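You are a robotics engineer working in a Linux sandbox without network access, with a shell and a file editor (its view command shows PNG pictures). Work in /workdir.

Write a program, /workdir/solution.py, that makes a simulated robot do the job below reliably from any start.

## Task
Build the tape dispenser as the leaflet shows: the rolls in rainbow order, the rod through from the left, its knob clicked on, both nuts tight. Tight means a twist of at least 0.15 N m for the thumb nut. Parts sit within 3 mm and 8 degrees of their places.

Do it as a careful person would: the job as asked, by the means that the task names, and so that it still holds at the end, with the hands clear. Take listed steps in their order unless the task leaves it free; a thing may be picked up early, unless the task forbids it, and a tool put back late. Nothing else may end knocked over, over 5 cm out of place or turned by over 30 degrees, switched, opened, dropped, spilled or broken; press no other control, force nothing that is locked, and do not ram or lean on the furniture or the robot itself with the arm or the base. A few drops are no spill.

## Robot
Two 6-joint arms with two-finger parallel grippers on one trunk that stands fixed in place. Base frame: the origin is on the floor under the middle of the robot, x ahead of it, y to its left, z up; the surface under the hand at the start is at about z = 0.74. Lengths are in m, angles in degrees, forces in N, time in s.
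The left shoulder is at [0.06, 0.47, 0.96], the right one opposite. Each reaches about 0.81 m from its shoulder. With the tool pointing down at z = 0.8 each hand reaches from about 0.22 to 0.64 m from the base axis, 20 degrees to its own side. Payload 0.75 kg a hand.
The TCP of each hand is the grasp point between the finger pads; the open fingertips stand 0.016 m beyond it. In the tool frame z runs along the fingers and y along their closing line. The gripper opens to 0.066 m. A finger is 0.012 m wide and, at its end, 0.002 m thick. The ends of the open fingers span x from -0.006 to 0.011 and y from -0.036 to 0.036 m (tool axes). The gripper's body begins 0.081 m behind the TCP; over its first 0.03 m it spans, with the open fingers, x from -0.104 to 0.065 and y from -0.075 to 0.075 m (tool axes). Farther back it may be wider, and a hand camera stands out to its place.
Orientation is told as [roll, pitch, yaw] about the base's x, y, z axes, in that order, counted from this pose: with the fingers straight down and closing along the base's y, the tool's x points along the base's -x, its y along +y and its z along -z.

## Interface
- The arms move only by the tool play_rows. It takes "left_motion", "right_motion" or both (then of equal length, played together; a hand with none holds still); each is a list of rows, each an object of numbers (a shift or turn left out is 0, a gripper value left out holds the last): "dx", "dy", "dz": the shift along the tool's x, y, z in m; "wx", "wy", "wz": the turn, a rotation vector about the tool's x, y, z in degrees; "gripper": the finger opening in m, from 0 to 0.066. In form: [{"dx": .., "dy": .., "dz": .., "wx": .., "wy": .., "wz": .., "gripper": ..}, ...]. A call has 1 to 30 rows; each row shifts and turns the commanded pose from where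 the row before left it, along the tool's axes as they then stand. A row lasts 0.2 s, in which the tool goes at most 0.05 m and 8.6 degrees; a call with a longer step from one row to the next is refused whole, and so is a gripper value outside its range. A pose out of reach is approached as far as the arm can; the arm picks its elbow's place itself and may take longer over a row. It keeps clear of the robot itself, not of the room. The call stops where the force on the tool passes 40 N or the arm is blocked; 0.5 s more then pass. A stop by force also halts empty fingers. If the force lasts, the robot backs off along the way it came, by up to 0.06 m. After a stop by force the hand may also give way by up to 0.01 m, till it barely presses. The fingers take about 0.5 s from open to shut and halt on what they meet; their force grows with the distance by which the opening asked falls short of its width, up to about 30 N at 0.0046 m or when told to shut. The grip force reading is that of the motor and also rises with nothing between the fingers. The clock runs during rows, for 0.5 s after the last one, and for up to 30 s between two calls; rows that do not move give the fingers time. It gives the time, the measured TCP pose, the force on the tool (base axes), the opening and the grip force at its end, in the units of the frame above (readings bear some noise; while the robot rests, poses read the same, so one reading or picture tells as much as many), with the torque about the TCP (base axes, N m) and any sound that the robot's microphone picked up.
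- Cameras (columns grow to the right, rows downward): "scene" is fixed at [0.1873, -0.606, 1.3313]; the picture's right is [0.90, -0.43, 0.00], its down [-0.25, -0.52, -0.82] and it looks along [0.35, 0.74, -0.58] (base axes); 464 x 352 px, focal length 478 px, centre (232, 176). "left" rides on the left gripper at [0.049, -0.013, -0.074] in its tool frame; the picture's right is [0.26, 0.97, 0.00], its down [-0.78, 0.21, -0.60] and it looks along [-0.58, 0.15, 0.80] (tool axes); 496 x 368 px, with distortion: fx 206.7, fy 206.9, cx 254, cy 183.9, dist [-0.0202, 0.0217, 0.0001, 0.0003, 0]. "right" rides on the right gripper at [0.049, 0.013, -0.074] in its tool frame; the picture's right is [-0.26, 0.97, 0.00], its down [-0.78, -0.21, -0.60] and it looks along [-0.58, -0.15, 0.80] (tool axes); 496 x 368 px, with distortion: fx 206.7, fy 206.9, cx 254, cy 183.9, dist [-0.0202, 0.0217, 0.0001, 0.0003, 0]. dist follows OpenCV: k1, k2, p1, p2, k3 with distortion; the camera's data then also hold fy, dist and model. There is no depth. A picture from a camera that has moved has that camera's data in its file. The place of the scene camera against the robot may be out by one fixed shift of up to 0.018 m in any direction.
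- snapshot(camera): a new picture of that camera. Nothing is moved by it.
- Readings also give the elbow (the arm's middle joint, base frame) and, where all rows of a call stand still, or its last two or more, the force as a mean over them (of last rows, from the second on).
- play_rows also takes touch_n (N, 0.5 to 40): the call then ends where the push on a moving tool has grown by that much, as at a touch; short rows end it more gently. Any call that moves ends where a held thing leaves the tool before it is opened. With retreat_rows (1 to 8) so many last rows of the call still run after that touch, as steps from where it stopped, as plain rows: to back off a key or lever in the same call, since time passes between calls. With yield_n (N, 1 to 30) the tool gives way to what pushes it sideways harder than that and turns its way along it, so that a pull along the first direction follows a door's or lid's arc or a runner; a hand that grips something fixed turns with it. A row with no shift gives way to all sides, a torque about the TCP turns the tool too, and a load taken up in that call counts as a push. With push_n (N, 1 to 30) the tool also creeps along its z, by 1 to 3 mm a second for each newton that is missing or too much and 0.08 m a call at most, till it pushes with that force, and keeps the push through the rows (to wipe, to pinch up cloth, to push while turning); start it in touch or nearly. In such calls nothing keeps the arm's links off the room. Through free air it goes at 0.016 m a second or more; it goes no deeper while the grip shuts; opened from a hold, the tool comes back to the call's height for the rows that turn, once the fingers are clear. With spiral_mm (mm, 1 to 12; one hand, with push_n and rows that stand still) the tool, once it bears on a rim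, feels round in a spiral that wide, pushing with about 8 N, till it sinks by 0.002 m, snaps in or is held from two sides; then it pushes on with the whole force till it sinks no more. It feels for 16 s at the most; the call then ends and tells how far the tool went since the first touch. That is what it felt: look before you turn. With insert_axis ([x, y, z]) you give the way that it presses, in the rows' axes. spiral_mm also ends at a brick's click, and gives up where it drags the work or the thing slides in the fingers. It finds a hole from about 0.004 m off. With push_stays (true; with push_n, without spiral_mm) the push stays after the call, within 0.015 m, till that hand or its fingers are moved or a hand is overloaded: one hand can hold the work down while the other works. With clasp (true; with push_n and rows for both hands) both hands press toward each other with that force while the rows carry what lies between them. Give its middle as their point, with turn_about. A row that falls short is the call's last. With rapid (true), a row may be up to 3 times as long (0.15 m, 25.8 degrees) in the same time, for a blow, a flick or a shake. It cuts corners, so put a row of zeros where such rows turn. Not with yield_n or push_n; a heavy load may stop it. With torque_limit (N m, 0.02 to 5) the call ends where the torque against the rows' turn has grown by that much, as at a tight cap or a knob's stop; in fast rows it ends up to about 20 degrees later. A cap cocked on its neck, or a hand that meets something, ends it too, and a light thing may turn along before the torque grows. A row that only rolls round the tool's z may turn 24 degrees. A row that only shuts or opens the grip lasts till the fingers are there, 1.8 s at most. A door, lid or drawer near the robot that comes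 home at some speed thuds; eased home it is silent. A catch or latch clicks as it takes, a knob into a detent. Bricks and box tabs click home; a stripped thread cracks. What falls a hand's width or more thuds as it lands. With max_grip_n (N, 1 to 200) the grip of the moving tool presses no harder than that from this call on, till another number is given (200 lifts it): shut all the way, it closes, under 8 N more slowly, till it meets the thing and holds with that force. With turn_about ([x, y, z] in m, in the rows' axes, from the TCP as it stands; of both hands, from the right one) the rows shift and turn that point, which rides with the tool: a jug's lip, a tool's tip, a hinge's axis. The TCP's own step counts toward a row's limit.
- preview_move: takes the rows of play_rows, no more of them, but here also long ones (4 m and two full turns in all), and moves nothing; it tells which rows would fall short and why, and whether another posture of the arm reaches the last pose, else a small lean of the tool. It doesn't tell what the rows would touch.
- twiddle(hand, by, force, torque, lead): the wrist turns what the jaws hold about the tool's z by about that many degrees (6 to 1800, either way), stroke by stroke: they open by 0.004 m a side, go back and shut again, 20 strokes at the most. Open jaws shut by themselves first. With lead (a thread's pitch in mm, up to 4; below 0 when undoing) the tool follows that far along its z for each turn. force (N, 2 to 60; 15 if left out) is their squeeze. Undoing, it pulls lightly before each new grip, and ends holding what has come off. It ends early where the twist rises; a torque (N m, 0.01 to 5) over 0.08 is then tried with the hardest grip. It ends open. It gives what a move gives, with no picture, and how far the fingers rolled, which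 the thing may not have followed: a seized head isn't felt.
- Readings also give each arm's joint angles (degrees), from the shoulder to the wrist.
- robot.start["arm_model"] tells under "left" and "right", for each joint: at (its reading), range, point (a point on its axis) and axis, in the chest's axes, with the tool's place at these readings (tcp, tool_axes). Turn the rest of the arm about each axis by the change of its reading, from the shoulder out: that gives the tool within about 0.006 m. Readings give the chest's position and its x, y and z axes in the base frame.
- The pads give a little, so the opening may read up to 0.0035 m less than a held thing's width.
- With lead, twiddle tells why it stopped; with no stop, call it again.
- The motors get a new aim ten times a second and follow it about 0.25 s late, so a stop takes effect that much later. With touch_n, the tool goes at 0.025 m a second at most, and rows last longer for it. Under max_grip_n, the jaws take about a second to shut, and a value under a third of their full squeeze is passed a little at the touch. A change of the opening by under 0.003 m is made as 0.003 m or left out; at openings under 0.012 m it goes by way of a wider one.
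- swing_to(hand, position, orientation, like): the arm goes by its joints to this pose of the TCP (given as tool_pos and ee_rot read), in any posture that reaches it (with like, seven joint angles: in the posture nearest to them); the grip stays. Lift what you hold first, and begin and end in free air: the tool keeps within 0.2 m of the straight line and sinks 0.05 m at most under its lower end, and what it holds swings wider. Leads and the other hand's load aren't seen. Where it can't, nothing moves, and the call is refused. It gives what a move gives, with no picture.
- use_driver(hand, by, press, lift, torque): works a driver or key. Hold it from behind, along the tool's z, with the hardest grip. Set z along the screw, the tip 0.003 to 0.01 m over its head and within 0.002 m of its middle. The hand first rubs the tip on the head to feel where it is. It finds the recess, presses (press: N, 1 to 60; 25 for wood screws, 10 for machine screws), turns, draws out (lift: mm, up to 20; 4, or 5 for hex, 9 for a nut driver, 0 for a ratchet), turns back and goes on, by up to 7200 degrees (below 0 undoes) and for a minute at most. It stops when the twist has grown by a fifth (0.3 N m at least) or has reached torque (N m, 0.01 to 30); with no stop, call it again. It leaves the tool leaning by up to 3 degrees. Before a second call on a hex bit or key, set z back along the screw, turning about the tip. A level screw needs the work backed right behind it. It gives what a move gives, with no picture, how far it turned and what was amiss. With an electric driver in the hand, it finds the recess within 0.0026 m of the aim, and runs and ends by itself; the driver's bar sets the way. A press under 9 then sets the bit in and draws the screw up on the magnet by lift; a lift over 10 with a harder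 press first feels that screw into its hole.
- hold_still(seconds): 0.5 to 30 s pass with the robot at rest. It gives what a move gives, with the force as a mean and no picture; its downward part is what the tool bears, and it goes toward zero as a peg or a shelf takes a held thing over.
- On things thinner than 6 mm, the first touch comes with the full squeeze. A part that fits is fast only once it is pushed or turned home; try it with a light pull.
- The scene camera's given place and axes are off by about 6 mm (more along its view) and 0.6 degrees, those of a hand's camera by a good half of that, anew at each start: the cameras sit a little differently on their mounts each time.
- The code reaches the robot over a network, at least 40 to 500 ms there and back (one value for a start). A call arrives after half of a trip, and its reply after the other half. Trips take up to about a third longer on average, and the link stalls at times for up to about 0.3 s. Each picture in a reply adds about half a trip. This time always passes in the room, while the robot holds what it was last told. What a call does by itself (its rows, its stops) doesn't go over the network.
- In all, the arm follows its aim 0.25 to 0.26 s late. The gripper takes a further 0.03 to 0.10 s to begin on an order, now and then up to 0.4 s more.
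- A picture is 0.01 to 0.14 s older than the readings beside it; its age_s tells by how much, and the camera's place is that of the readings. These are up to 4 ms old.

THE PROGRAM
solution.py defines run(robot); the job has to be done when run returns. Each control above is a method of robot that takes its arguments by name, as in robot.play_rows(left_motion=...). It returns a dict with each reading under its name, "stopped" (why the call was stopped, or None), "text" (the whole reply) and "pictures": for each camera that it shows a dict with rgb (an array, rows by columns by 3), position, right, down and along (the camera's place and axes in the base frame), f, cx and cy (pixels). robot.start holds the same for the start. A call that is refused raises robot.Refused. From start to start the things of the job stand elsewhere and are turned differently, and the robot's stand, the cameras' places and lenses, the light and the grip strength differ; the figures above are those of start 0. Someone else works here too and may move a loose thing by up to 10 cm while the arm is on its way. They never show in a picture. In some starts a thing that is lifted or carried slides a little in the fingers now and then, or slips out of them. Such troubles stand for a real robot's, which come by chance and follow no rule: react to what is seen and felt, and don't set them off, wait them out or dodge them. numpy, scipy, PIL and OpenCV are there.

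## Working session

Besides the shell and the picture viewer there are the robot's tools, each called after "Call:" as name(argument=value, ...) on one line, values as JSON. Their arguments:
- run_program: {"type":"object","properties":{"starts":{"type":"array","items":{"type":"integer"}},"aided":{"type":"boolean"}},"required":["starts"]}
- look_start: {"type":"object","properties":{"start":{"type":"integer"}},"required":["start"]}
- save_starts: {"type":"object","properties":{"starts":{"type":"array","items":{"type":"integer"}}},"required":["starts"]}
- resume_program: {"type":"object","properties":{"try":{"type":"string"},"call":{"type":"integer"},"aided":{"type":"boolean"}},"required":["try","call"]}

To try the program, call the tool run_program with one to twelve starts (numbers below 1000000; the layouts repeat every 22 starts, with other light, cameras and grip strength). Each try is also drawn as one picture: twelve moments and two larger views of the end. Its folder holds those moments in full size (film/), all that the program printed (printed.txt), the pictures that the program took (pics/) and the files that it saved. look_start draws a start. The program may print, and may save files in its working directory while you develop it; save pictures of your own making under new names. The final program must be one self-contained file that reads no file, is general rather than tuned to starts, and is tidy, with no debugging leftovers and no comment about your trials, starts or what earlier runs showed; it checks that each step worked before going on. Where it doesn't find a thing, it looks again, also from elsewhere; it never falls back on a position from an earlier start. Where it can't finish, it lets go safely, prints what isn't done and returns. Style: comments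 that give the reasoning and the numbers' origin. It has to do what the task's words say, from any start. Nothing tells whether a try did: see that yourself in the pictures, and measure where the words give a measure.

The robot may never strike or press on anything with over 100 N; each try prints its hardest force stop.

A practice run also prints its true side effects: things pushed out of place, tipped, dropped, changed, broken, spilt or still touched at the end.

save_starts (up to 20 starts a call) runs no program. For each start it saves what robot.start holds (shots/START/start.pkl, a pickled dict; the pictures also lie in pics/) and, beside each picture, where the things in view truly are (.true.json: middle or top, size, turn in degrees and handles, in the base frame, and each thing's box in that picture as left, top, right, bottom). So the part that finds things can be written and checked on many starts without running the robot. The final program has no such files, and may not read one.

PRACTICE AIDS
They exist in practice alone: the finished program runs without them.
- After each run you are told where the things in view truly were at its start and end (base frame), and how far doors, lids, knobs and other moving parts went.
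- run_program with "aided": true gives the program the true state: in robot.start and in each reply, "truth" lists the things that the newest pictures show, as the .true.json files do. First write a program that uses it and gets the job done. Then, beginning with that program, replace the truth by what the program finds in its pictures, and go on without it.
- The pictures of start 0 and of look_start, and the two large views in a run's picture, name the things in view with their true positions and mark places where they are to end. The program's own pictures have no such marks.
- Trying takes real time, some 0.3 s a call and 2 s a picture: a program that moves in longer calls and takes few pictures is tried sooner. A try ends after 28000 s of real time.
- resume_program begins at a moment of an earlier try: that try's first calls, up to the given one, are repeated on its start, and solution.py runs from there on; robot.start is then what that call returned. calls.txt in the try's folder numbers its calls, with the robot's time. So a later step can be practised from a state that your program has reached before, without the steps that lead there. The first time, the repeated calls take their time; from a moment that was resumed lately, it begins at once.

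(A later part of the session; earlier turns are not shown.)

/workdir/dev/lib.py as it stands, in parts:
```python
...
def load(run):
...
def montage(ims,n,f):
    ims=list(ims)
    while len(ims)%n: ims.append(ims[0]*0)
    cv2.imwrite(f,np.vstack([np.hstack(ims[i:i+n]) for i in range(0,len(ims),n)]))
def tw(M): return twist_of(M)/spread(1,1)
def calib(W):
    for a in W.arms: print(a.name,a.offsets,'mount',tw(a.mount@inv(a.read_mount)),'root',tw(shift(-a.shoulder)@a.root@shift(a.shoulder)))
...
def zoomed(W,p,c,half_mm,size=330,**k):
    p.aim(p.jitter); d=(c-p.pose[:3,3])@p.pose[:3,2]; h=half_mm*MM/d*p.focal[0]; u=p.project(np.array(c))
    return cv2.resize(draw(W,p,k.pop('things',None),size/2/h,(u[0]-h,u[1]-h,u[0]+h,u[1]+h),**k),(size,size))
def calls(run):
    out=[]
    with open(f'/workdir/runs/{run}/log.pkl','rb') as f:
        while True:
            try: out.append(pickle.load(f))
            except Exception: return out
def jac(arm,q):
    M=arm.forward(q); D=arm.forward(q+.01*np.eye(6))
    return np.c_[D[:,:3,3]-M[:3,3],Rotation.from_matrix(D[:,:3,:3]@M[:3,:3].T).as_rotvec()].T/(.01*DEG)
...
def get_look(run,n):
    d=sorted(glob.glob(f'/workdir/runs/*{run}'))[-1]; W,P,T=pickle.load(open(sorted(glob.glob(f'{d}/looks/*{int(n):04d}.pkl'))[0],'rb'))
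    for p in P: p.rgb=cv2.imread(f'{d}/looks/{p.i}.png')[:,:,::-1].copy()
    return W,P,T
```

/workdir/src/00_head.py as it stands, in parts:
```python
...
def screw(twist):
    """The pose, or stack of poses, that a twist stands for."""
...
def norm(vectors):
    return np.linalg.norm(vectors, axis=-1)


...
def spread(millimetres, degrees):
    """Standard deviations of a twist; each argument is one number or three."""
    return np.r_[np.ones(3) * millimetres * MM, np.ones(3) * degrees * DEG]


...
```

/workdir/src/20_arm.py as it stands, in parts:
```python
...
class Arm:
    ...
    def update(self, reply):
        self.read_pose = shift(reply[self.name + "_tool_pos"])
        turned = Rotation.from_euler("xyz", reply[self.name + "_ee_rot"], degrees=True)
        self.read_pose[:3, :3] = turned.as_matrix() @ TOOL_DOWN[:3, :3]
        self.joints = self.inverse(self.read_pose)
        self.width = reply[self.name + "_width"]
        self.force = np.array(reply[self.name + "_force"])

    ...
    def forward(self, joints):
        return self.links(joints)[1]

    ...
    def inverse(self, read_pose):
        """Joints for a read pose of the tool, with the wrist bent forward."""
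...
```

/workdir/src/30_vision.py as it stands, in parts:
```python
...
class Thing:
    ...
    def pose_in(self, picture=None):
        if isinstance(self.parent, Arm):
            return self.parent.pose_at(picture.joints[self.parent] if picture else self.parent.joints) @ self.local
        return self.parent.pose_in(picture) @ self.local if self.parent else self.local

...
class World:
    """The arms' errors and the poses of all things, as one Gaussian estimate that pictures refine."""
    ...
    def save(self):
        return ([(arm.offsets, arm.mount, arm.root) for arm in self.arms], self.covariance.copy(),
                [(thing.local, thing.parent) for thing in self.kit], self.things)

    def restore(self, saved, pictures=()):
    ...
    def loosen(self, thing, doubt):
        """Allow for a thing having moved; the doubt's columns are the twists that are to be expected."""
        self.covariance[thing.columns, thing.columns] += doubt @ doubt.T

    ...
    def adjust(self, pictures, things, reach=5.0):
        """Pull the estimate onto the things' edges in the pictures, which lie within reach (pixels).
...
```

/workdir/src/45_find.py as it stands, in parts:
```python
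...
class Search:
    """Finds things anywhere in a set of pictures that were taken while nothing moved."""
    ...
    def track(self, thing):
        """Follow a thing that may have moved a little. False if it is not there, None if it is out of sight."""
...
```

```bash
cd /workdir; W=150 ./o 0 | tail -14; W=150 ./o 1 | tail -12;  W=130 ./o 3 | head -130
```

```text
#74 fetch orange roll left 0.0 lean 0 to base [-39.0 24.0 31.0]
#76 see l roll ra 0.83/86 d0.2,0.1 | orange 0.96/26 d0.7,0.3
#79 grip orange roll [-0.6 -0.6 -0.5 0.3 -0.2 -0.0] width 14.2 of 15
#85 LOW base 0.40/721 [-0.1 0.3 0.0 0.0 -0.0 0.0]
Traceback (most recent call last):
 File "/workdir/src/60_job.py", line 54, in seat_roll
 eyes = self.present(roll, seat, mm(z=48), [(0, 0, -15), (0, 0, 20), (0, 0, 48)])
 File "/workdir/src/55_handle.py", line 152, in present
 self.look(eyes, seat.carrier, thing)
 ~~~~~~~~~^^^^^^^^^^^^^^^^^^^^^^^^^^^
 File "/workdir/src/55_handle.py", line 75, in look
 raise Trouble(f"the {thing.name} is not seen where it was expected")
lib.Trouble: the base is not seen where it was expected
#85 == STATE error t=221 cpu=23 mem=226
#184 grip orange roll [0.6 -0.8 -0.2 0.6 0.3 0.1] width 40.3 of 42
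#189 LOW orange roll 0.53/117 [0.6 0.2 -1.3 0.0 0.7 0.1]
Traceback (most recent call last):
 File "/workdir/src/60_job.py", line 54, in seat_roll
 eyes = self.present(roll, seat, mm(z=48), [(0, 0, -15), (0, 0, 20), (0, 0, 48)])
 File "/workdir/src/55_handle.py", line 152, in present
 self.look(eyes, seat.carrier, thing)
 ~~~~~~~~~^^^^^^^^^^^^^^^^^^^^^^^^^^^
 File "/workdir/src/55_handle.py", line 75, in look
 raise Trouble(f"the {thing.name} is not seen where it was expected")
lib.Trouble: the orange roll is not seen where it was expected
#189 == STATE error t=391 cpu=30 mem=231
/workdir/runs/016_start3
#46 == STATE survey t=95 cpu=16 mem=228
#46 station [ 0.27 0.03 -80.63] effort 19.93704104382413 way 28.852166296951985
#46 slide right 69 69
#48 see r base 0.96/300 d0.3,0.0
#54 grip base [-0.7 0.0 -0.4 0.3 0.2 -0.0] width 34.6 of 35
#60 see r base 0.97/291 d0.4,0.2
#60 rests base [-0.3 0.1 0.0 -0.0 0.0 -0.2]
#60 == STATE base t=144 cpu=21 mem=229
#60 fetch violet roll left 0.5 lean 0 to base [65.0 24.0 31.0]
#62 see l roll ra 0.94/125 d0.1,0.0 | violet 0.96/26 d0.3,0.2
#65 grip violet roll [-0.2 -0.5 0.3 0.1 -0.2 0.3] width 14.3 of 15
#72 see lr base 0.90/658 d0.9,0.0 | violet 0.94/69 d0.2,0.4
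#75 see lr base 0.88/581 d0.1,0.1 | violet 1.00/68 d0.2,0.4
#78 feed 0 aim [0.0 0.0 0.0] start [0.1 0.5 9.3] miss [-0.7 0.4 0.2] [-1.9 5.2 6.0]
#83 see lr base 0.87/631 d0.1,0.0 | violet 0.96/84 d0.3,0.4
#83 rests violet roll [-0.1 0.2 0.2 0.0 -0.1 -0.4]
#83 == STATE t=195 cpu=22 mem=229
#83 fetch red roll left 0.1 lean 0 to base [-65.0 24.0 31.0]
#85 see l roll ra 0.93/137 d0.9,0.2 | red rol 1.00/26 d0.3,0.6
#89 grip red roll [0.1 0.5 0.1 -0.3 0.2 0.1] width 14.3 of 15
#95 see lr base 0.96/528 d0.4,0.1 | red rol 0.93/70 d0.4,0.6
#98 see lr base 0.96/485 d0.0,0.0 | red rol 0.88/69 d0.2,0.4
#99 feed 0 aim [0.0 0.0 0.0] start [0.1 0.3 10.3] miss [0.2 0.3 0.8] [-1.4 0.5 5.5]
#104 see lr base 0.95/496 d0.2,0.0 | red rol 0.93/84 d0.6,0.2
#104 rests red roll [-0.5 -0.1 -0.2 0.0 0.0 -0.2]
#104 == STATE t=239 cpu=24 mem=229
#104 fetch green roll left 6.1 lean 45 to base [13.0 24.0 31.0]
#106 see l green r 0.95/39 d0.6,0.9
#109 grip green roll [-1.0 0.4 0.3 0.1 -0.2 0.1] width 40.1 of 42
#115 see lr base 0.94/502 d0.2,0.0 | green r 0.61/111 d0.9,1.1 | green r 9.00/0 d1.8,1.2
#118 see lr base 0.89/447 d0.2,0.0 | green r 0.87/113 d0.3,0.1
#119 feed 0 aim [0.0 0.0 0.0] start [0.4 0.7 11.4] miss [0.3 0.3 1.3] [-5.5 9.9 8.6]
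#124 see lr base 0.91/567 d0.1,0.0 | green r 0.96/112 d1.0,0.3
#124 rests green roll [-1.0 -0.2 0.2 0.0 0.2 0.1]
#124 == STATE t=282 cpu=25 mem=229
#124 fetch blue roll left 0.6 lean 10 to base [39.0 24.0 31.0]
#128 see l roll ra 0.94/70 d1.0,0.0 | blue ro 0.91/53 d0.5,0.6
#135 grip blue roll [-0.9 0.2 -0.5 -0.1 0.2 -0.2] width 40.1 of 42
#140 see lr base 0.91/343 d0.4,0.0 | blue ro 0.84/119 d0.5,0.3
#143 see lr base 0.90/311 d0.1,0.0 | blue ro 0.85/98 d1.1,0.3
#146 feed 0 aim [0.0 0.0 0.0] start [0.1 0.1 10.2] miss [-1.1 -0.5 2.4] [-1.1 3.0 8.0]
#156 feed 1 aim [0.0 -0.0 0.0] start [-1.2 -0.6 7.1] miss [-2.1 -1.0 2.5] [-2.6 5.3 7.5]
#161 feed 2 aim [-0.1 0.8 0.0] start [-0.5 0.7 8.3] miss [-1.0 0.4 1.8] [-3.1 4.0 8.2]
#166 see lr base 0.93/336 d1.3,0.3 | blue ro 0.87/93 d1.4,0.3
#166 rests blue roll [0.8 0.0 1.2 0.0 0.1 0.3]
#166 == STATE t=362 cpu=26 mem=229
#166 fetch orange roll left 6.3 lean 45 to base [-39.0 24.0 31.0]
#170 see l orange 0.95/42 d0.6,1.0
#174 grip orange roll [-0.3 0.2 -0.5 0.3 -0.9 0.2] width 40.9 of 42
#180 see lr base 0.88/396 d0.5,0.0 | orange 0.81/114 d1.2,0.9
#183 see lr base 0.85/354 d0.2,0.0 | orange 0.90/115 d0.3,0.4
#185 feed 0 aim [0.0 0.0 0.0] start [0.5 -0.2 10.1] miss [1.3 0.1 1.2] [-4.9 8.5 7.4]
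#190 see lr base 0.88/434 d0.1,0.0 | orange 0.95/112 d0.2,0.7
#190 rests orange roll [0.1 -0.1 -0.1 -0.0 0.3 0.6]
#190 == STATE t=419 cpu=27 mem=229
#190 fetch yellow roll left 0.7 lean 10 to base [-13.0 24.0 31.0]
#194 see l roll ra 0.97/59 d1.3,0.3 | yellow 0.98/52 d0.5,0.8
#201 grip yellow roll [0.1 0.2 0.0 0.1 0.5 0.1] width 39.9 of 42
#206 see lr base 0.89/320 d0.3,0.0 | yellow 0.92/117 d0.6,0.7
#209 see lr base 0.88/297 d0.2,0.1 | yellow 0.91/96 d0.2,0.2
#210 feed 0 aim [0.0 0.0 0.0] start [-0.2 -0.4 10.3] miss [-0.6 -0.4 1.6] [-1.2 -0.1 6.7]
#215 see lr base 0.87/341 d0.1,0.0 | yellow 0.92/91 d0.7,0.4
#215 rests yellow roll [-0.0 -0.3 0.6 -0.0 0.3 0.2]
#215 == STATE t=472 cpu=28 mem=229
#215 fetch divider left 5.1 lean 1 to base [52.0 24.0 33.0]
#217 see l plate r 0.88/110 d0.7,0.0 | divider 1.00/22 d0.3,0.5
#223 grip divider [-0.1 -0.5 -0.5 -0.2 0.1 0.2] width 2.9 of 4
#229 see lr base 0.89/386 d0.2,0.0 | divider 0.96/85 d0.8,0.4
#232 see lr base 0.90/325 d0.2,0.0 | divider 0.82/67 d0.3,0.4
#239 feed 0 aim [0.0 0.0 0.0] start [0.2 0.2 7.0] miss [1.0 0.2 3.7] [2.9 -3.7 5.0]
#241 feed 1 aim [-0.0 -0.0 -0.0] start [-0.3 0.0 5.9] miss [-0.5 0.1 4.1] [2.1 -4.2 9.4]
#245 feed 2 aim [-0.1 -0.3 -0.0] start [-0.2 -0.6 7.7] miss [-0.6 -0.5 3.8] [-1.6 3.6 7.7]
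#248 see lr base 0.87/329 d0.2,0.0 | divider 0.89/65 d0.4,0.5
#255 feed 3 aim [-0.3 -1.1 -0.0] start [-0.6 -1.3 7.4] miss [-0.1 -1.4 3.2] [-7.6 15.7 5.5]
#265 feed 4 aim [-0.3 0.6 0.0] start [-0.2 1.5 6.4] miss [1.1 1.7 3.8] [-1.9 3.5 7.1]
#274 feed 5 aim [0.2 -0.9 0.0] start [0.2 -1.2 6.9] miss [-1.0 -1.5 0.2] [-4.5 6.8 4.1]
#275 plate [-0.6 0.2 -0.0 0.0 0.3 -0.3]
#277 see lr base 0.86/297 d1.2,0.4 | divider 0.63/49 d0.6,0.6 | divider 9.00/0 d1.6,6.3
#277 plate [-0.7 -0.2 0.5 5.1 -0.9 -4.3]
#282 see lr base 0.80/336 d0.4,0.0 | divider 0.90/67 d0.2,0.5
#282 rests divider [0.1 -0.1 0.2 -0.1 0.2 -0.4]
#282 == STATE t=581 cpu=29 mem=229
#282 fetch divider left 4.8 lean 0 to base [26.0 24.0 33.0]
#284 see l plate r 0.75/128 d1.9,0.3 | divider 0.93/29 d0.4,0.7
#287 grip divider [-0.1 -0.2 1.0 0.0 0.1 0.1] width 2.9 of 4
#292 see lr base 0.84/380 d0.3,0.0 | divider 0.96/84 d1.0,0.5
#295 see lr base 0.81/338 d0.4,0.0 | divider 0.91/58 d0.3,0.3
#296 feed 0 aim [0.0 0.0 0.0] start [0.4 -0.1 7.4] miss [0.7 -0.0 2.9] [2.3 -3.2 5.3]
#299 feed 1 aim [-0.0 0.0 0.0] start [-0.2 -0.0 6.0] miss [-0.2 0.1 1.3] [1.6 -2.9 5.7]
#300 plate [-0.1 0.5 0.3 -0.1 0.3 -0.2]
#302 see lr base 0.79/304 d1.1,0.4 | divider 0.78/41 d0.6,1.4
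#302 plate [1.4 0.8 0.6 1.1 -0.3 -0.9]
#307 see lr base 0.82/342 d0.1,0.0 | divider 0.91/64 d0.5,0.2
#307 rests divider [0.1 0.5 0.0 0.2 -0.1 -0.1]
#307 == STATE t=622 cpu=31 mem=229
#307 fetch divider left 3.8 lean 0 to base [-26.0 24.0 33.0]
#309 see l plate r 0.82/132 d1.5,0.0 | divider 1.00/24 d0.2,0.8
#312 grip divider [-0.4 0.7 0.3 -0.1 0.0 -0.0] width 2.9 of 4
#317 see lr base 0.77/364 d0.2,0.0 | divider 0.98/83 d0.6,0.3
#320 see lr base 0.79/321 d0.1,0.0 | divider 0.90/61 d0.2,0.8
#321 feed 0 aim [0.0 0.0 0.0] start [-0.2 -0.5 6.6] miss [0.0 -0.0 1.7] [0.9 -0.1 5.3]
#322 plate [-1.0 0.1 0.0 -0.2 0.1 -0.3]
#324 see lr base 0.76/288 d0.6,0.1 | divider 0.91/44 d0.2,0.2
#324 plate [-0.3 -0.3 0.1 -0.2 -0.1 -0.5]
#329 see lr base 0.76/329 d0.1,0.0 | divider 0.94/69 d0.8,0.3
#329 rests divider [0.1 -0.2 0.8 0.2 -0.1 -0.2]
#329 == STATE t=656 cpu=32 mem=229
#329 fetch divider left 3.7 lean 1 to base [0.0 24.0 33.0]
#331 see l plate r 0.88/145 d2.0,0.0 | divider 1.00/23 d0.2,1.1
#336 grip divider [-0.2 -0.4 -0.5 -0.6 0.2 -0.1] width 3.0 of 4
#341 see lr base 0.83/351 d0.1,0.0 | divider 0.95/84 d0.5,0.6
#344 see lr base 0.80/320 d0.1,0.1 | divider 0.81/59 d0.4,0.3
#345 feed 0 aim [0.0 0.0 0.0] start [-0.2 0.4 7.1] miss [0.1 0.2 1.9] [0.2 -0.9 5.0]
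#346 plate [-0.3 0.6 1.9 0.1 0.2 -0.2]
#348 see lr base 0.79/301 d0.2,0.0 | divider 0.90/49 d0.5,0.2
#348 plate [-0.0 0.2 1.7 -0.0 0.0 -0.2]
#353 see lr base 0.84/328 d0.1,0.0 | divider 0.97/64 d0.3,0.3
#353 rests divider [0.0 0.1 -0.3 0.3 0.2 -0.0]
#353 == STATE t=694 cpu=33 mem=229
#353 fetch divider left 2.7 lean 0 to base [-52.0 24.0 33.0]
#355 see l plate r 0.92/146 d1.0,0.2 | divider 1.00/22 d0.2,0.6
#363 grip divider [-0.8 -1.1 -0.2 -0.5 0.1 -0.0] width 3.0 of 4
#368 see lr base 0.74/281 d0.1,0.1 | divider 0.95/84 d0.3,0.5
#371 see lr base 0.79/300 d0.4,0.0 | divider 0.82/71 d1.2,1.9
#380 feed 0 aim [0.0 0.0 0.0] start [9.8 9.7 30.2] miss [24.2 18.9 28.5] [3.3 2.6 34.3]
#390 feed 1 aim [-0.0 0.0 0.0] start [9.9 12.2 24.6] miss [20.7 20.6 22.0] [3.3 3.7 35.0]
#400 feed 2 aim [0.2 0.4 0.0] start [3.4 10.2 17.6] miss [0.7 13.9 -7.7] [11.1 -0.3 14.5]
#401 plate [-6.6 14.9 -3.1 0.8 1.3 -0.0]
#403 LOW base 0.16/248 [-0.9 -0.4 -0.0 0.0 0.0 -0.1]
```

```bash
cd /workdir && ./v 0 0 85 1:189 3:371 && python - <<'EOF'
import sys; sys.path.insert(0,'/workdir/dev')
from lib import *
L=calls('016_start3')
for i in range(366,381):
    l=L[i]
    if 'left_tool_pos' in l['r']: r=l['r']; print(i,list(l['k']),len(l['k'].get('left_motion',[])),np.array(r['left_tool_pos'])*1000,r['left_force'],r['left_joint angles'])
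EOF
```

```text
366 ['right_motion'] 0 [ 282.00   84.20  858.40] [0.1, 0.4, 4.1] [60.3, 24.9, 0.0, 94.9, -0.4, 58.9, 73.1]
369 ['left_motion'] 8 [ 293.20   76.70  850.50] [-8.5, 16.0, 29.2] [56.4, 27.2, 0.0, 92.9, 8.0, 58.1, 65.2]
372 ['left_motion'] 3 [ 294.20   77.60  850.10] [-5.2, 11.6, 27.2] [56.1, 27.4, 0.0, 92.7, 8.2, 58.4, 65.2]
373 ['left_motion'] 3 [ 294.40   77.50  849.90] [-7.5, 14.3, 27.6] [56.1, 27.6, 0.0, 92.4, 8.2, 58.8, 65.1]
374 ['left_motion'] 3 [ 294.40   77.50  849.80] [-3.4, 9.3, 29.1] [56.1, 27.7, 0.0, 92.3, 8.2, 58.9, 65.1]
375 ['left_motion'] 3 [ 294.70   77.50  849.80] [-5.1, 11.1, 31.0] [56.0, 27.7, 0.0, 92.2, 8.3, 59.0, 65.0]
376 ['left_motion'] 3 [ 294.90   79.60  845.40] [12.9, -9.5, 31.1] [56.8, 25.5, 0.0, 97.1, 6.3, 51.9, 66.7]
377 ['left_motion'] 3 [ 294.40   80.60  845.30] [-3.4, 13.3, 25.5] [56.8, 25.7, 0.0, 96.7, 6.2, 52.9, 66.8]
378 ['left_motion'] 3 [ 294.70   81.20  845.00] [-4.6, 12.6, 26.6] [56.4, 26.0, 0.0, 96.3, 7.2, 53.5, 65.9]
379 ['left_motion'] 3 [ 294.80   81.00  844.90] [-3.1, 12.6, 28.0] [56.4, 26.1, 0.0, 96.1, 7.1, 53.8, 65.9]
380 ['left_motion'] 18 [ 304.00   71.70  842.60] [3.3, 2.6, 34.3] [56.1, 26.5, 0.0, 96.3, 7.4, 49.5, 65.4]
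```

View /workdir/tmp/a.png

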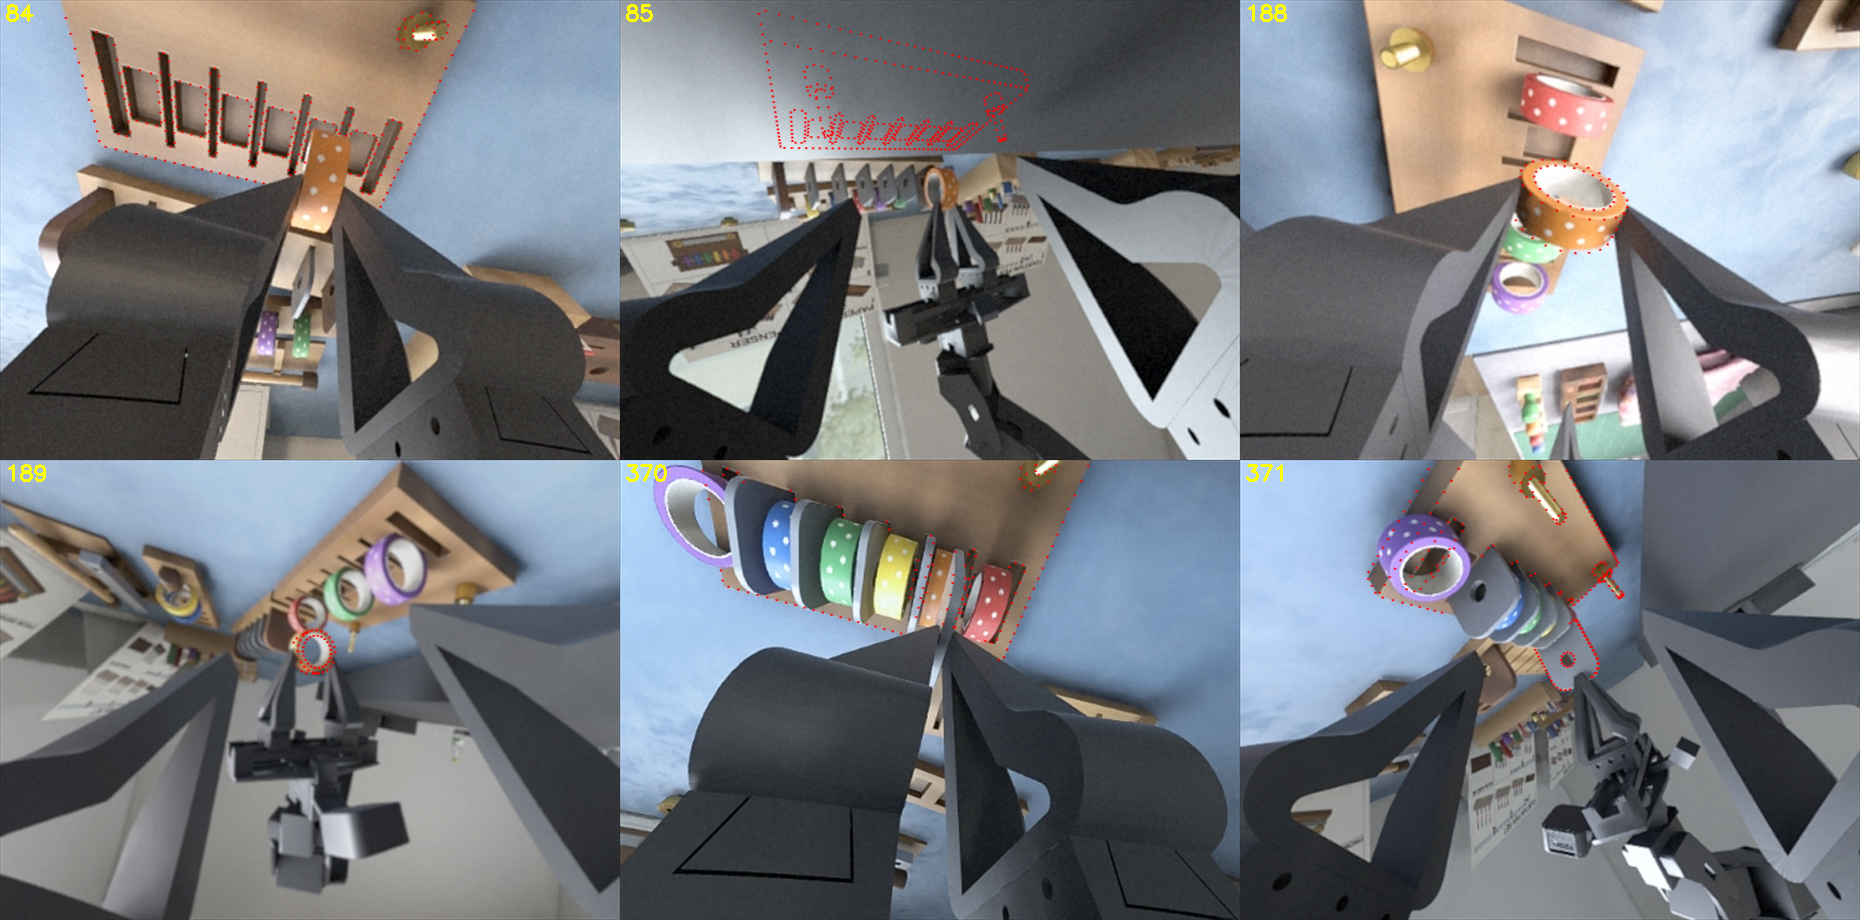

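```bash
cd /workdir && L=runs/016_start3/looks; ./m 4 0.9 - $L/{328,329,341,348,352,353,367,368}.png && python - <<'EOF'
import sys; sys.path.insert(0,'/workdir/dev')
import lib
from lib import *
os.environ['V']='1'
W,P,T=get_look('016_start1',189); t=T[0]; lib.dump_look=lambda *a:None
for p in P: p.aim(EYE)
p0=t.pose
print(Search(W,P).track(t),lib.SEEN)
for Q in ([P[0]],[P[1]]):
    sv=W.save(); print(Search(W,Q).track(t),tw(inv(p0)@t.pose)); W.restore(sv,P)
calib(W)
EOF
```

```text
   try orange roll [331.41 -30.79 813.96] 0.72 113 [ 0.29 -0.21  1.12 -0.00  0.60  0.46]
   try orange roll [328.31 -30.08 815.28] 0.48 113 [ 0.49  0.16 -0.23  0.06 -0.16  0.11]
   try orange roll [333.75 -25.34 810.79] 0.53 75 [ 0.16  0.05 -0.81 -0.04  0.22 -0.05]
True ['orange  0.63/120 d1.1,0.5', 'orange  9.00/0 d2.1,3.0']
   try orange roll [331.59 -31.43 813.02] 0.40 53 [ 0.19  0.03  0.55  0.05 -0.11  0.23]
   try orange roll [331.68 -36.85 800.79] 0.45 58 [ 0.50 -0.03  0.33 -0.03 -0.38  0.12]
   try orange roll [331.07 -25.93 822.93] 0.32 63 [ 0.30 -0.05  0.01 -0.11 -1.78  0.12]
True [-0.33  1.29 -1.74 12.95  1.19  3.41]
True [-0.67  1.45 -1.22 13.24  0.11  3.06]
left [-0.05  0.05 -0.54  0.36  0.58  3.85] mount [ 4.03 -5.36  0.99 -0.27 -0.18  0.02] root [-2.41  2.50 -1.78 -0.11  0.20  0.01]
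right [-0.82 -0.42 -0.07  3.34  1.38 -0.57] mount [-4.75 -2.10  4.35 -0.50  0.25  0.02] root [ 2.72 -1.28  1.08 -0.01  0.45 -0.20]
```

View /workdir/tmp/a.png

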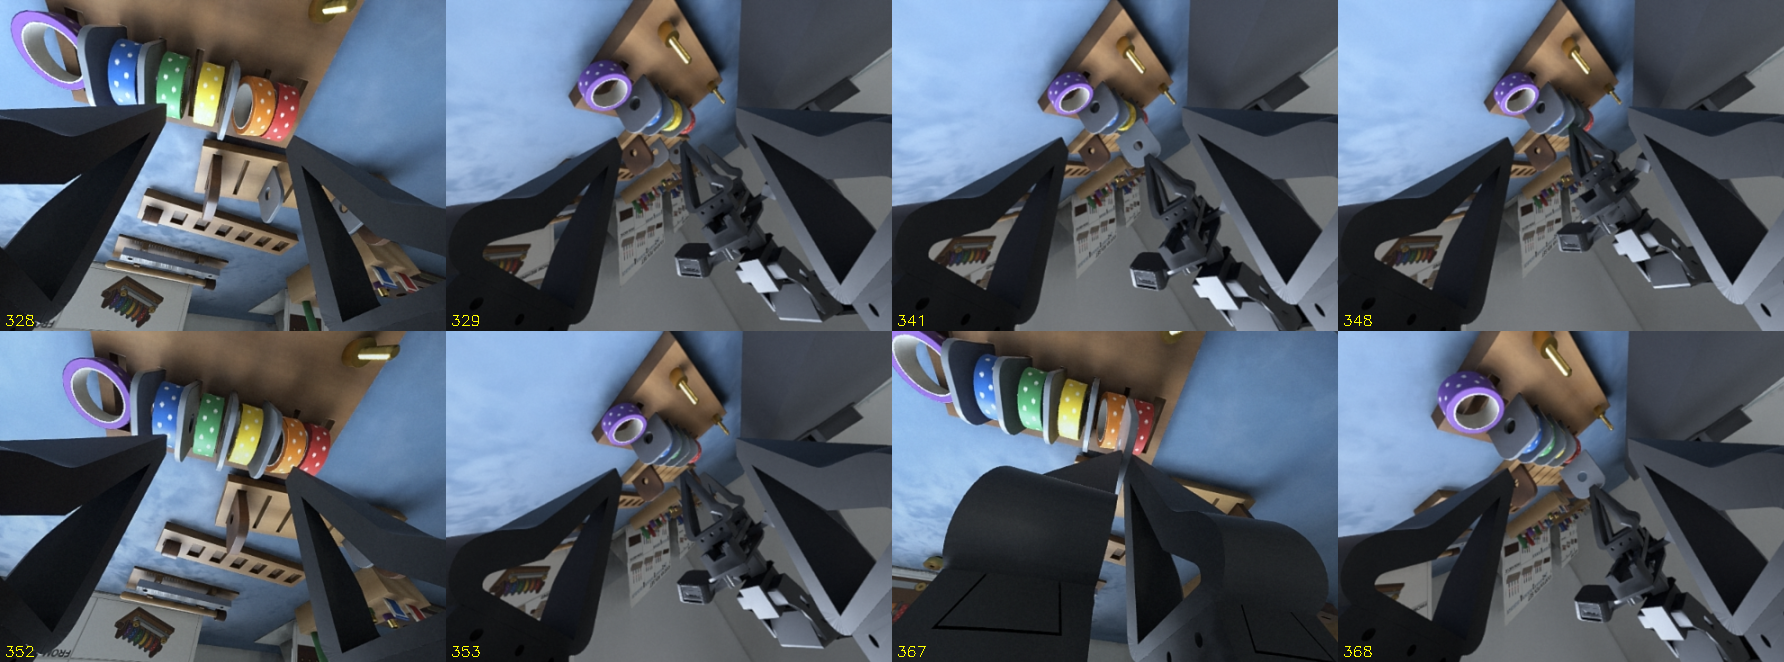

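```bash
cd /workdir && L=runs/016_start3/looks; ./m 4 1.3 100,0,450,250 $L/{316,319,323,328}.png; cat > tmp/mv.py <<'EOF'
import sys; sys.path.insert(0,'/workdir/dev')
from lib import *
def moves(run):
    W=World(pickle.load(open('/workdir/shots/0/start.pkl','rb'))); L=calls(run); out=[]
    for a in W.arms:
        cmd=None
        for i,l in enumerate(L):
            r=l['r']; k=l['k']
            if a.name+'_tool_pos' not in r: continue
            q0=a.joints; a.update(r)
            if l['name']=='swing_to' and k['hand']==a.name: cmd=a.forward(PARK)
            if cmd is None: continue
            rows=k.get(a.name+'_motion',[])
            if l['name']=='play_rows' and rows and 'dx' in rows[0]:
                C=[a.inverse(cmd)]
                for row in rows: cmd=cmd@screw(np.array([row.get(x,0) for x in("dx","dy","dz","wx","wy","wz")])*spread(1000,1)); C.append(a.inverse(cmd))
                out.append(dict(i=i,arm=a,q0=q0,q=a.joints,C=np.array(C),F=a.force,tau=jac(a,a.joints).T@np.r_[a.force,r[a.name+'_wrist_torque']]))
                if r['stopped']: cmd=a.read_pose
    return out
if __name__=='__main__':
    for m in moves(sys.argv[1]):
        if int(sys.argv[2])<=m['i']<=int(sys.argv[3]) and m['arm'].name==sys.argv[4]: print(m['i'],'%2d'%len(m['C']),'dq',np.clip(m['q']-m['q0'],-9,9),'lead',m['C'][-1]-m['q'],'tau',-m['tau'][:5])
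EOF
python tmp/mv.py 016_start3 226 300 left
```

```text
226 21 dq [ 9.00  9.00 -9.00 -1.02  9.00  9.00] lead [ 0.04 -0.26 -0.08 -0.03 -0.27  0.18] tau [-0.11  2.69  1.44  0.05 -0.18]
230  9 dq [-2.81  4.72 -1.68  7.08 -0.82 -4.00] lead [-0.16 -0.23 -0.82  0.14 -0.03 -0.34] tau [-1.01 -3.23 -6.95  0.12 -4.72]
233  4 dq [ 0.44  0.05 -0.11 -0.88  0.05  0.68] lead [ 0.12 -0.93 -0.32 -0.21 -0.08  0.14] tau [ 0.33  0.54 -0.08 -0.01 -0.29]
234  4 dq [ 0.00  0.01  0.01  0.00 -0.01 -0.00] lead [ 0.05 -0.94 -0.32 -0.30 -0.07  0.30] tau [-0.59 -1.04 -2.24 -0.20 -1.49]
235  4 dq [ 0.03 -0.01  0.02 -0.10 -0.04  0.05] lead [ 0.02 -0.93 -0.35 -0.23 -0.03  0.26] tau [-0.61 -0.70 -1.94 -0.22 -1.39]
236  4 dq [-0.00  0.03 -0.05 -0.31  0.31  0.48] lead [ 0.03 -0.96 -0.29  0.00 -0.34 -0.12] tau [-0.48 -2.35 -5.09 -0.02 -3.39]
237  4 dq [-0.70  0.03  0.03  1.72  0.04 -1.26] lead [-0.10 -0.99 -0.32  0.15 -0.21 -0.51] tau [-0.69 -0.86 -2.25 -0.03 -1.48]
238  4 dq [ 0.50 -0.06  0.14 -0.98 -0.42  0.45] lead [ 0.08 -0.92 -0.47  0.00 -0.04 -0.01] tau [ 0.97  1.65  2.80  0.12  1.59]
239  7 dq [ 0.00  0.23  0.21  0.08 -0.63 -0.07] lead [ 0.05 -0.13  0.20  0.09 -0.47 -0.29] tau [ 0.48  3.13  2.49  0.12  0.64]
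240  4 dq [-0.24  0.24 -0.88  0.41  1.31 -0.17] lead [-0.17 -0.29 -1.00  0.16  0.44 -0.27] tau [-0.48 -2.75 -6.76  0.25 -4.73]
241  7 dq [-0.01  0.11  0.15  0.01 -0.27  0.06] lead [-0.10 -0.09  0.20  0.15 -0.69 -0.41] tau [-0.05  5.35  3.52 -0.11  0.41]
242  4 dq [-0.02 -0.00 -0.62  0.07  0.99 -0.16] lead [ 0.18 -0.89 -0.45  0.01 -0.32 -0.14] tau [-0.58 -2.01 -4.36  0.11 -2.90]
243  4 dq [ 0.00 -0.03 -0.40  0.04  0.26 -0.16] lead [ 0.05 -0.87 -0.03 -0.03 -0.69  0.02] tau [-0.61 -3.01 -6.31  0.18 -4.26]
244  4 dq [ 0.03  0.04  0.28 -0.01 -0.26  0.30] lead [ 0.02 -0.93  0.38 -0.02 -0.68 -0.08] tau [ 0.65  2.78  3.38  0.14  1.62]
245  8 dq [-0.03  0.22  0.35  0.02 -0.56 -0.10] lead [ 0.04 -0.07  0.16  0.15 -0.68 -0.30] tau [ 0.05  3.31  0.67  0.05 -1.19]
246  4 dq [ 0.01 -0.29  0.45 -0.09  0.10  0.12] lead [ 0.23 -2.30 -0.21 -0.16 -0.01  0.03] tau [ 0.73  0.53  4.75 -0.05  4.36]
249  4 dq [ 0.02 -0.03 -0.16  0.42  0.21 -0.07] lead [ 0.03 -1.76 -0.83 -0.01 -0.25 -0.33] tau [-0.50 -3.74 -3.91  0.17 -1.84]
250  4 dq [-0.01  0.05 -0.30 -0.11 -0.09  0.05] lead [ 0.04 -1.81 -0.12 -0.21 -0.74 -0.27] tau [-0.00 -1.45 -1.58  0.02 -0.93]
251  4 dq [-0.45 -0.08  0.08  0.74  0.09 -0.63] lead [-0.07 -1.71 -0.20  0.11 -0.30 -0.37] tau [-0.40 -2.01 -1.73  0.10 -0.56]
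252  4 dq [ 0.29 -0.02 -0.07 -0.65  0.06  0.46] lead [ 0.29 -1.69 -0.13 -0.27 -0.58  0.03] tau [-0.02 -2.06 -1.59  0.03 -0.58]
253  4 dq [-0.00 -0.05  0.07  0.03 -0.11 -0.01] lead [ 0.27 -1.63 -0.19 -0.15 -0.37 -0.07] tau [ 0.28 -0.85 -0.64  0.10 -0.28]
254  4 dq [-0.00  0.01  0.00  0.21  0.01 -0.46] lead [ 0.11 -1.64 -0.20  0.19 -0.25 -0.19] tau [-0.49 -2.16 -2.34  0.08 -0.95]
255  7 dq [ 0.01  0.33  0.21  0.05 -0.60 -0.27] lead [ 0.10 -0.19  0.24  0.10 -0.66 -0.13] tau [ 0.02  0.43 -3.60  0.27 -3.63]
256  4 dq [ 0.06  0.08  0.07 -0.41 -0.22  0.35] lead [-0.20 -2.77  0.19 -0.15 -0.17  0.24] tau [-0.07  0.60  5.19 -0.38  4.57]
257  4 dq [ 0.00  0.00 -0.63 -0.17  1.06  0.42] lead [-0.05 -1.79 -0.86 -0.17  0.01  0.02] tau [-0.40 -3.84 -4.15  0.05 -1.83]
258  4 dq [-0.04 -0.09 -0.35  0.05 -0.06 -0.01] lead [-0.00 -1.70 -0.12 -0.15 -0.59 -0.06] tau [-0.07  0.70  1.56 -0.16  0.93]
259  4 dq [ 0.03  0.07 -0.16 -0.23  0.44  0.10] lead [-0.04 -1.77  0.02  0.13 -0.22 -0.17] tau [ 0.21 -1.04  0.04  0.05  0.75]
260  4 dq [-0.00 -0.02  0.04  0.20  0.03  0.05] lead [-0.03 -1.74 -0.18  0.13 -0.26 -0.43] tau [-0.08 -2.00 -1.35  0.19 -0.13]
261  4 dq [-0.01 -0.10  0.13  0.21 -0.02 -0.46] lead [-0.02 -1.64 -0.32  0.02 -0.24 -0.14] tau [-0.57 -1.89 -2.39  0.06 -1.13]
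262  4 dq [-0.00 -0.08 -0.01 -0.12 -0.50  0.24] lead [-0.02 -1.56 -0.30 -0.25 -0.03  0.10] tau [ 0.62  2.07  4.93 -0.05  3.43]
263  4 dq [-0.00  0.04  0.52 -0.08  0.03  0.05] lead [-0.02 -1.60 -0.15 -0.04 -0.14 -0.10] tau [-0.22 -2.21 -2.49  0.20 -1.07]
264  4 dq [-0.02  0.06 -0.19 -0.10 -0.22  0.03] lead [-0.00 -1.66  0.02  0.06 -0.48 -0.12] tau [-0.10 -0.30 -0.26 -0.09 -0.29]
265  7 dq [-0.02  0.21  0.10  0.11 -0.59 -0.08] lead [ 0.01 -0.16  0.23  0.01 -0.58 -0.28] tau [-0.15  3.00  0.51  0.03 -1.18]
266  4 dq [ 0.12 -0.11  0.18  0.24 -0.12  0.05] lead [ 0.21 -2.76  0.50  0.02 -0.29  0.05] tau [ 1.37  1.42  6.27  0.27  5.35]
267  4 dq [ 0.06 -0.01 -0.82 -0.09  1.01  0.19] lead [ 0.04 -1.78 -0.33  0.11 -0.06 -0.24] tau [-0.16 -2.87 -4.27  0.11 -2.41]
268  4 dq [ 0.02  0.00 -0.24 -0.01  0.87  0.05] lead [ 0.02 -1.78 -0.09  0.03 -0.49 -0.24] tau [-0.29 -3.58 -4.91  0.33 -2.67]
269  4 dq [-0.02 -0.05  0.05 -0.07 -0.43 -0.00] lead [ 0.04 -1.72  0.59  0.09 -0.83 -0.18] tau [ 0.34  0.87  1.89 -0.05  1.18]
270  4 dq [-0.01  0.01  0.04  0.07 -0.24 -0.03] lead [ 0.05 -1.73  0.70 -0.05 -0.74 -0.15] tau [ 0.45  2.29  3.66 -0.15  2.14]
271  4 dq [ 0.01  0.02  0.03 -0.03  0.05  0.02] lead [ 0.04 -1.74  0.70 -0.02 -0.78 -0.17] tau [ 0.81  2.36  4.48 -0.04  2.89]
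272  4 dq [ 0.01 -0.08  0.42  0.01 -0.34 -0.04] lead [ 0.03 -1.66  0.30 -0.03 -0.44 -0.13] tau [ 0.90  2.26  4.47 -0.01  2.89]
273  4 dq [ 0.03  0.02  0.14 -0.06  0.03  0.03] lead [ 0.00 -1.68 -0.09  0.03  0.04 -0.16] tau [ 0.47  1.58  4.11 -0.14  3.04]
274  7 dq [-0.03  0.59  0.21  0.03 -0.48 -0.03] lead [ 0.03 -0.50  0.36  0.09 -0.82 -0.34] tau [-0.59  0.81 -1.47 -0.13 -1.92]
275 19 dq [ 2.64 -1.73  4.95 -6.85 -6.11  4.08] lead [ 0.12 -0.83  0.36 -0.06 -0.48  0.24] tau [ 0.35  6.87  8.02 -0.13  3.67]
279  8 dq [ 0.21 -1.92 -1.90 -0.18  4.49  0.17] lead [-0.10 -3.07 -0.33  0.12 -0.08 -0.14] tau [-0.01 -4.72 -2.74 -0.12 -0.05]
283 13 dq [-9.00 -9.00  9.00  0.07 -9.00 -9.00] lead [-0.43 -2.44  0.55  0.13 -0.52 -0.43] tau [-0.10 -0.53  4.74 -0.12  3.01]
285  6 dq [-0.40  1.71  1.48 -0.17 -3.16 -0.39] lead [-0.16 -0.02  0.25 -0.08 -0.58 -0.44] tau [-0.18  2.18  1.91 -0.03  0.17]
286  7 dq [ 0.01  1.79  0.51 -0.00 -2.30  0.01] lead [-0.18 -0.02  0.22  0.22 -0.54 -0.48] tau [-0.16  2.10  1.66  0.01  0.07]
288 11 dq [-0.04 -5.61 -2.37 -0.09  8.42 -0.06] lead [-0.02 -2.30 -0.31 -0.09 -0.37  0.07] tau [-0.23 -3.45 -1.89 -0.22  0.44]
289 24 dq [ 9.00  9.00 -9.00 -0.43  9.00  9.00] lead [ 0.11 -0.32  0.33  0.03 -0.52 -0.02] tau [-0.28  3.04  2.47 -0.04  0.48]
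293  9 dq [-2.90  4.69 -0.94  7.18 -1.36 -4.93] lead [-0.25 -0.27 -0.50  0.38 -0.38 -0.55] tau [-0.63 -1.94 -5.89  0.13 -4.22]
296  7 dq [-0.01  0.36  0.24  0.07 -0.69 -0.10] lead [-0.07 -0.15  0.36  0.11 -0.73 -0.32] tau [ 0.27  2.98  2.35 -0.03  0.43]
297  4 dq [-0.13 -0.03  0.15  0.24  0.18 -0.13] lead [-0.08 -2.63  0.22 -0.07 -0.01  0.17] tau [-0.09 -0.26  4.56 -0.11  4.11]
298  4 dq [ 0.01  0.04 -0.81 -0.11  0.96  0.04] lead [-0.09 -1.81 -0.40  0.05 -0.12 -0.13] tau [-0.32 -3.02 -4.09  0.08 -1.86]
299  7 dq [-0.03  0.31  0.38  0.07 -0.78 -0.14] lead [-0.05 -0.21  0.15  0.10 -0.46 -0.27] tau [ 0.02  3.10  2.24 -0.16  0.28]
300 18 dq [ 2.98 -1.02  3.84 -7.24 -5.47  5.53] lead [ 0.13 -0.88  0.59 -0.11 -0.62  0.20] tau [ 0.44  5.82  7.24  0.04  3.03]
```

View /workdir/tmp/a.png

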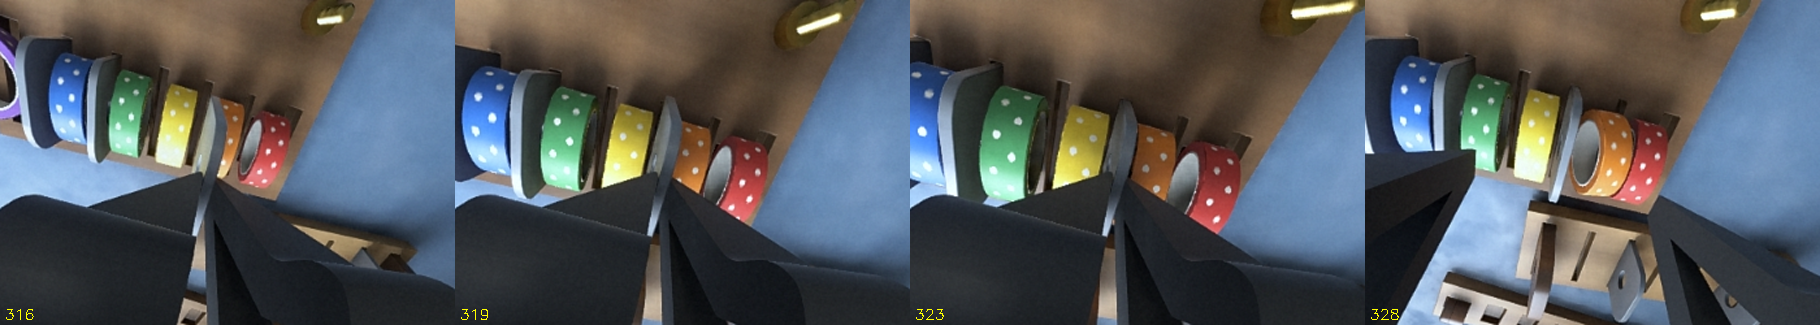

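```bash
cd /workdir && cat > tmp/sag2.py <<'EOF'
import sys; sys.path.insert(0,'/workdir/tmp')
from mv import *
M=[m for r in sorted(glob.glob('/workdir/runs/'+sys.argv[1])) for m in moves(r.split('/')[-1]) if norm(m['F'])<16]
q=np.array([m['q'] for m in M]); e=np.array([m['C'][-1]-m['q'] for m in M]); dq=np.array([m['q']-m['q0'] for m in M])
last=np.array([m['C'][-1]-m['C'][-min(len(m['C']),3 if len(m['C'])>4 else 4)] for m in M]); J=np.array([jac(m['arm'],m['q']) for m in M]); lev=-J[:,2]
for j in range(6):
  for nm,lo,hi in(('small',.15,1),('big',1,999)):
    s=''
    for sg in(1,-1):
        m=(last[:,j]*sg>.01)&(dq[:,j]*sg>lo)&(dq[:,j]*sg<hi)
        if m.sum()<5: continue
        l0=lev[m,j].mean(); F=np.c_[np.ones(m.sum()),lev[m,j]-l0]; c=np.linalg.lstsq(F,e[m,j],rcond=1e-3)[0]; s+=' | %+d n%3d mean %.2f slope %.2f at %.2f sd %.2f'%(sg,m.sum(),*c,l0,(e[m,j]-F@c).std())
    print(j,nm,s)
EOF
python tmp/sag2.py '016*'
```

```text
0 small  | +1 n 14 mean 0.12 slope 0.00 at 0.00 sd 0.10 | -1 n 12 mean -0.14 slope 0.00 at 0.00 sd 0.06
0 big  | +1 n 24 mean 0.17 slope 0.00 at 0.00 sd 0.17 | -1 n 25 mean -0.19 slope 0.00 at 0.00 sd 0.27
1 small  | +1 n 18 mean -0.13 slope -1.89 at 0.52 sd 0.17
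1 big  | +1 n 87 mean -0.16 slope -1.43 at 0.47 sd 0.21 | -1 n 61 mean -2.11 slope -5.38 at 0.40 sd 0.20
2 small  | +1 n 38 mean 0.08 slope -2.14 at 0.26 sd 0.26 | -1 n 22 mean -0.73 slope -0.27 at 0.28 sd 0.37
2 big  | +1 n 56 mean 0.13 slope -2.22 at 0.27 sd 0.26 | -1 n 48 mean -0.68 slope 0.69 at 0.28 sd 0.36
3 small  | +1 n 26 mean 0.14 slope -2.44 at 0.00 sd 0.18 | -1 n 35 mean -0.08 slope -1.33 at 0.01 sd 0.13
3 big  | +1 n 45 mean 0.27 slope -4.45 at -0.04 sd 0.48 | -1 n 31 mean -0.07 slope -1.96 at 0.01 sd 0.39
4 small  | +1 n 15 mean 0.14 slope -1.22 at -0.01 sd 0.33 | -1 n 40 mean -0.41 slope 0.46 at 0.00 sd 0.29
4 big  | +1 n 58 mean 0.15 slope -3.02 at -0.01 sd 0.30 | -1 n 83 mean -0.30 slope -0.83 at -0.01 sd 0.27
5 small  | +1 n 32 mean 0.05 slope 0.00 at 0.00 sd 0.22 | -1 n 23 mean -0.21 slope 0.00 at 0.00 sd 0.17
5 big  | +1 n 44 mean 0.19 slope 0.00 at 0.00 sd 0.48 | -1 n 46 mean -0.31 slope 0.00 at 0.00 sd 0.50
```

```bash
cd /workdir && cat > tmp/t.py <<'EOF'
import sys; sys.path.insert(0,'/workdir/dev')
import lib
from lib import *
ims=[]
for run,n in(('016_start1',189),('016_start3',115),('016_start3',180),('016_start3',140)):
    W,P,T=get_look(run,n); t=T[-1]; l0=t.local
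    for p in P: p.aim(EYE)
    for k in range(3):
        W.loosen(t,ANYHOW); r=W.adjust(P,[t],8)[t]
    print(r,tw(inv(TIPS)@t.local@inv(l0)@TIPS),tw(inv(TIPS)@t.local)[:3],t.local[:3,0],t.parent.width)
    ims+=[zoomed(W,p,t.pose_in(p)[:3,3],35,380,things=[t]) for p in P]
montage(ims,4,'tmp/a.png')
EOF
python tmp/t.py
```

```text
(np.float64(0.6722689075630253), 119) [-0.59  1.07  1.79  0.12  0.59  0.13] [-0.54  0.99  2.36] [-1.00 -0.00  0.03] 0.0395
(np.float64(0.8839285714285714), 112) [ 0.02 -0.26  0.03 -0.18  0.02  0.39] [ 0.34  0.76  0.03] [ 0.70 -0.01  0.72] 0.0401
(np.float64(0.8974358974358975), 117) [ 0.00  0.48  0.15  0.04 -0.21 -0.03] [ 0.90  0.74 -0.71] [ 0.68  0.00  0.73] 0.0409
(np.float64(0.8907563025210085), 119) [ 0.06  0.28 -0.14  0.11  0.05  0.04] [-0.35  0.52 -1.16] [-1.00 -0.01  0.00] 0.0401
```

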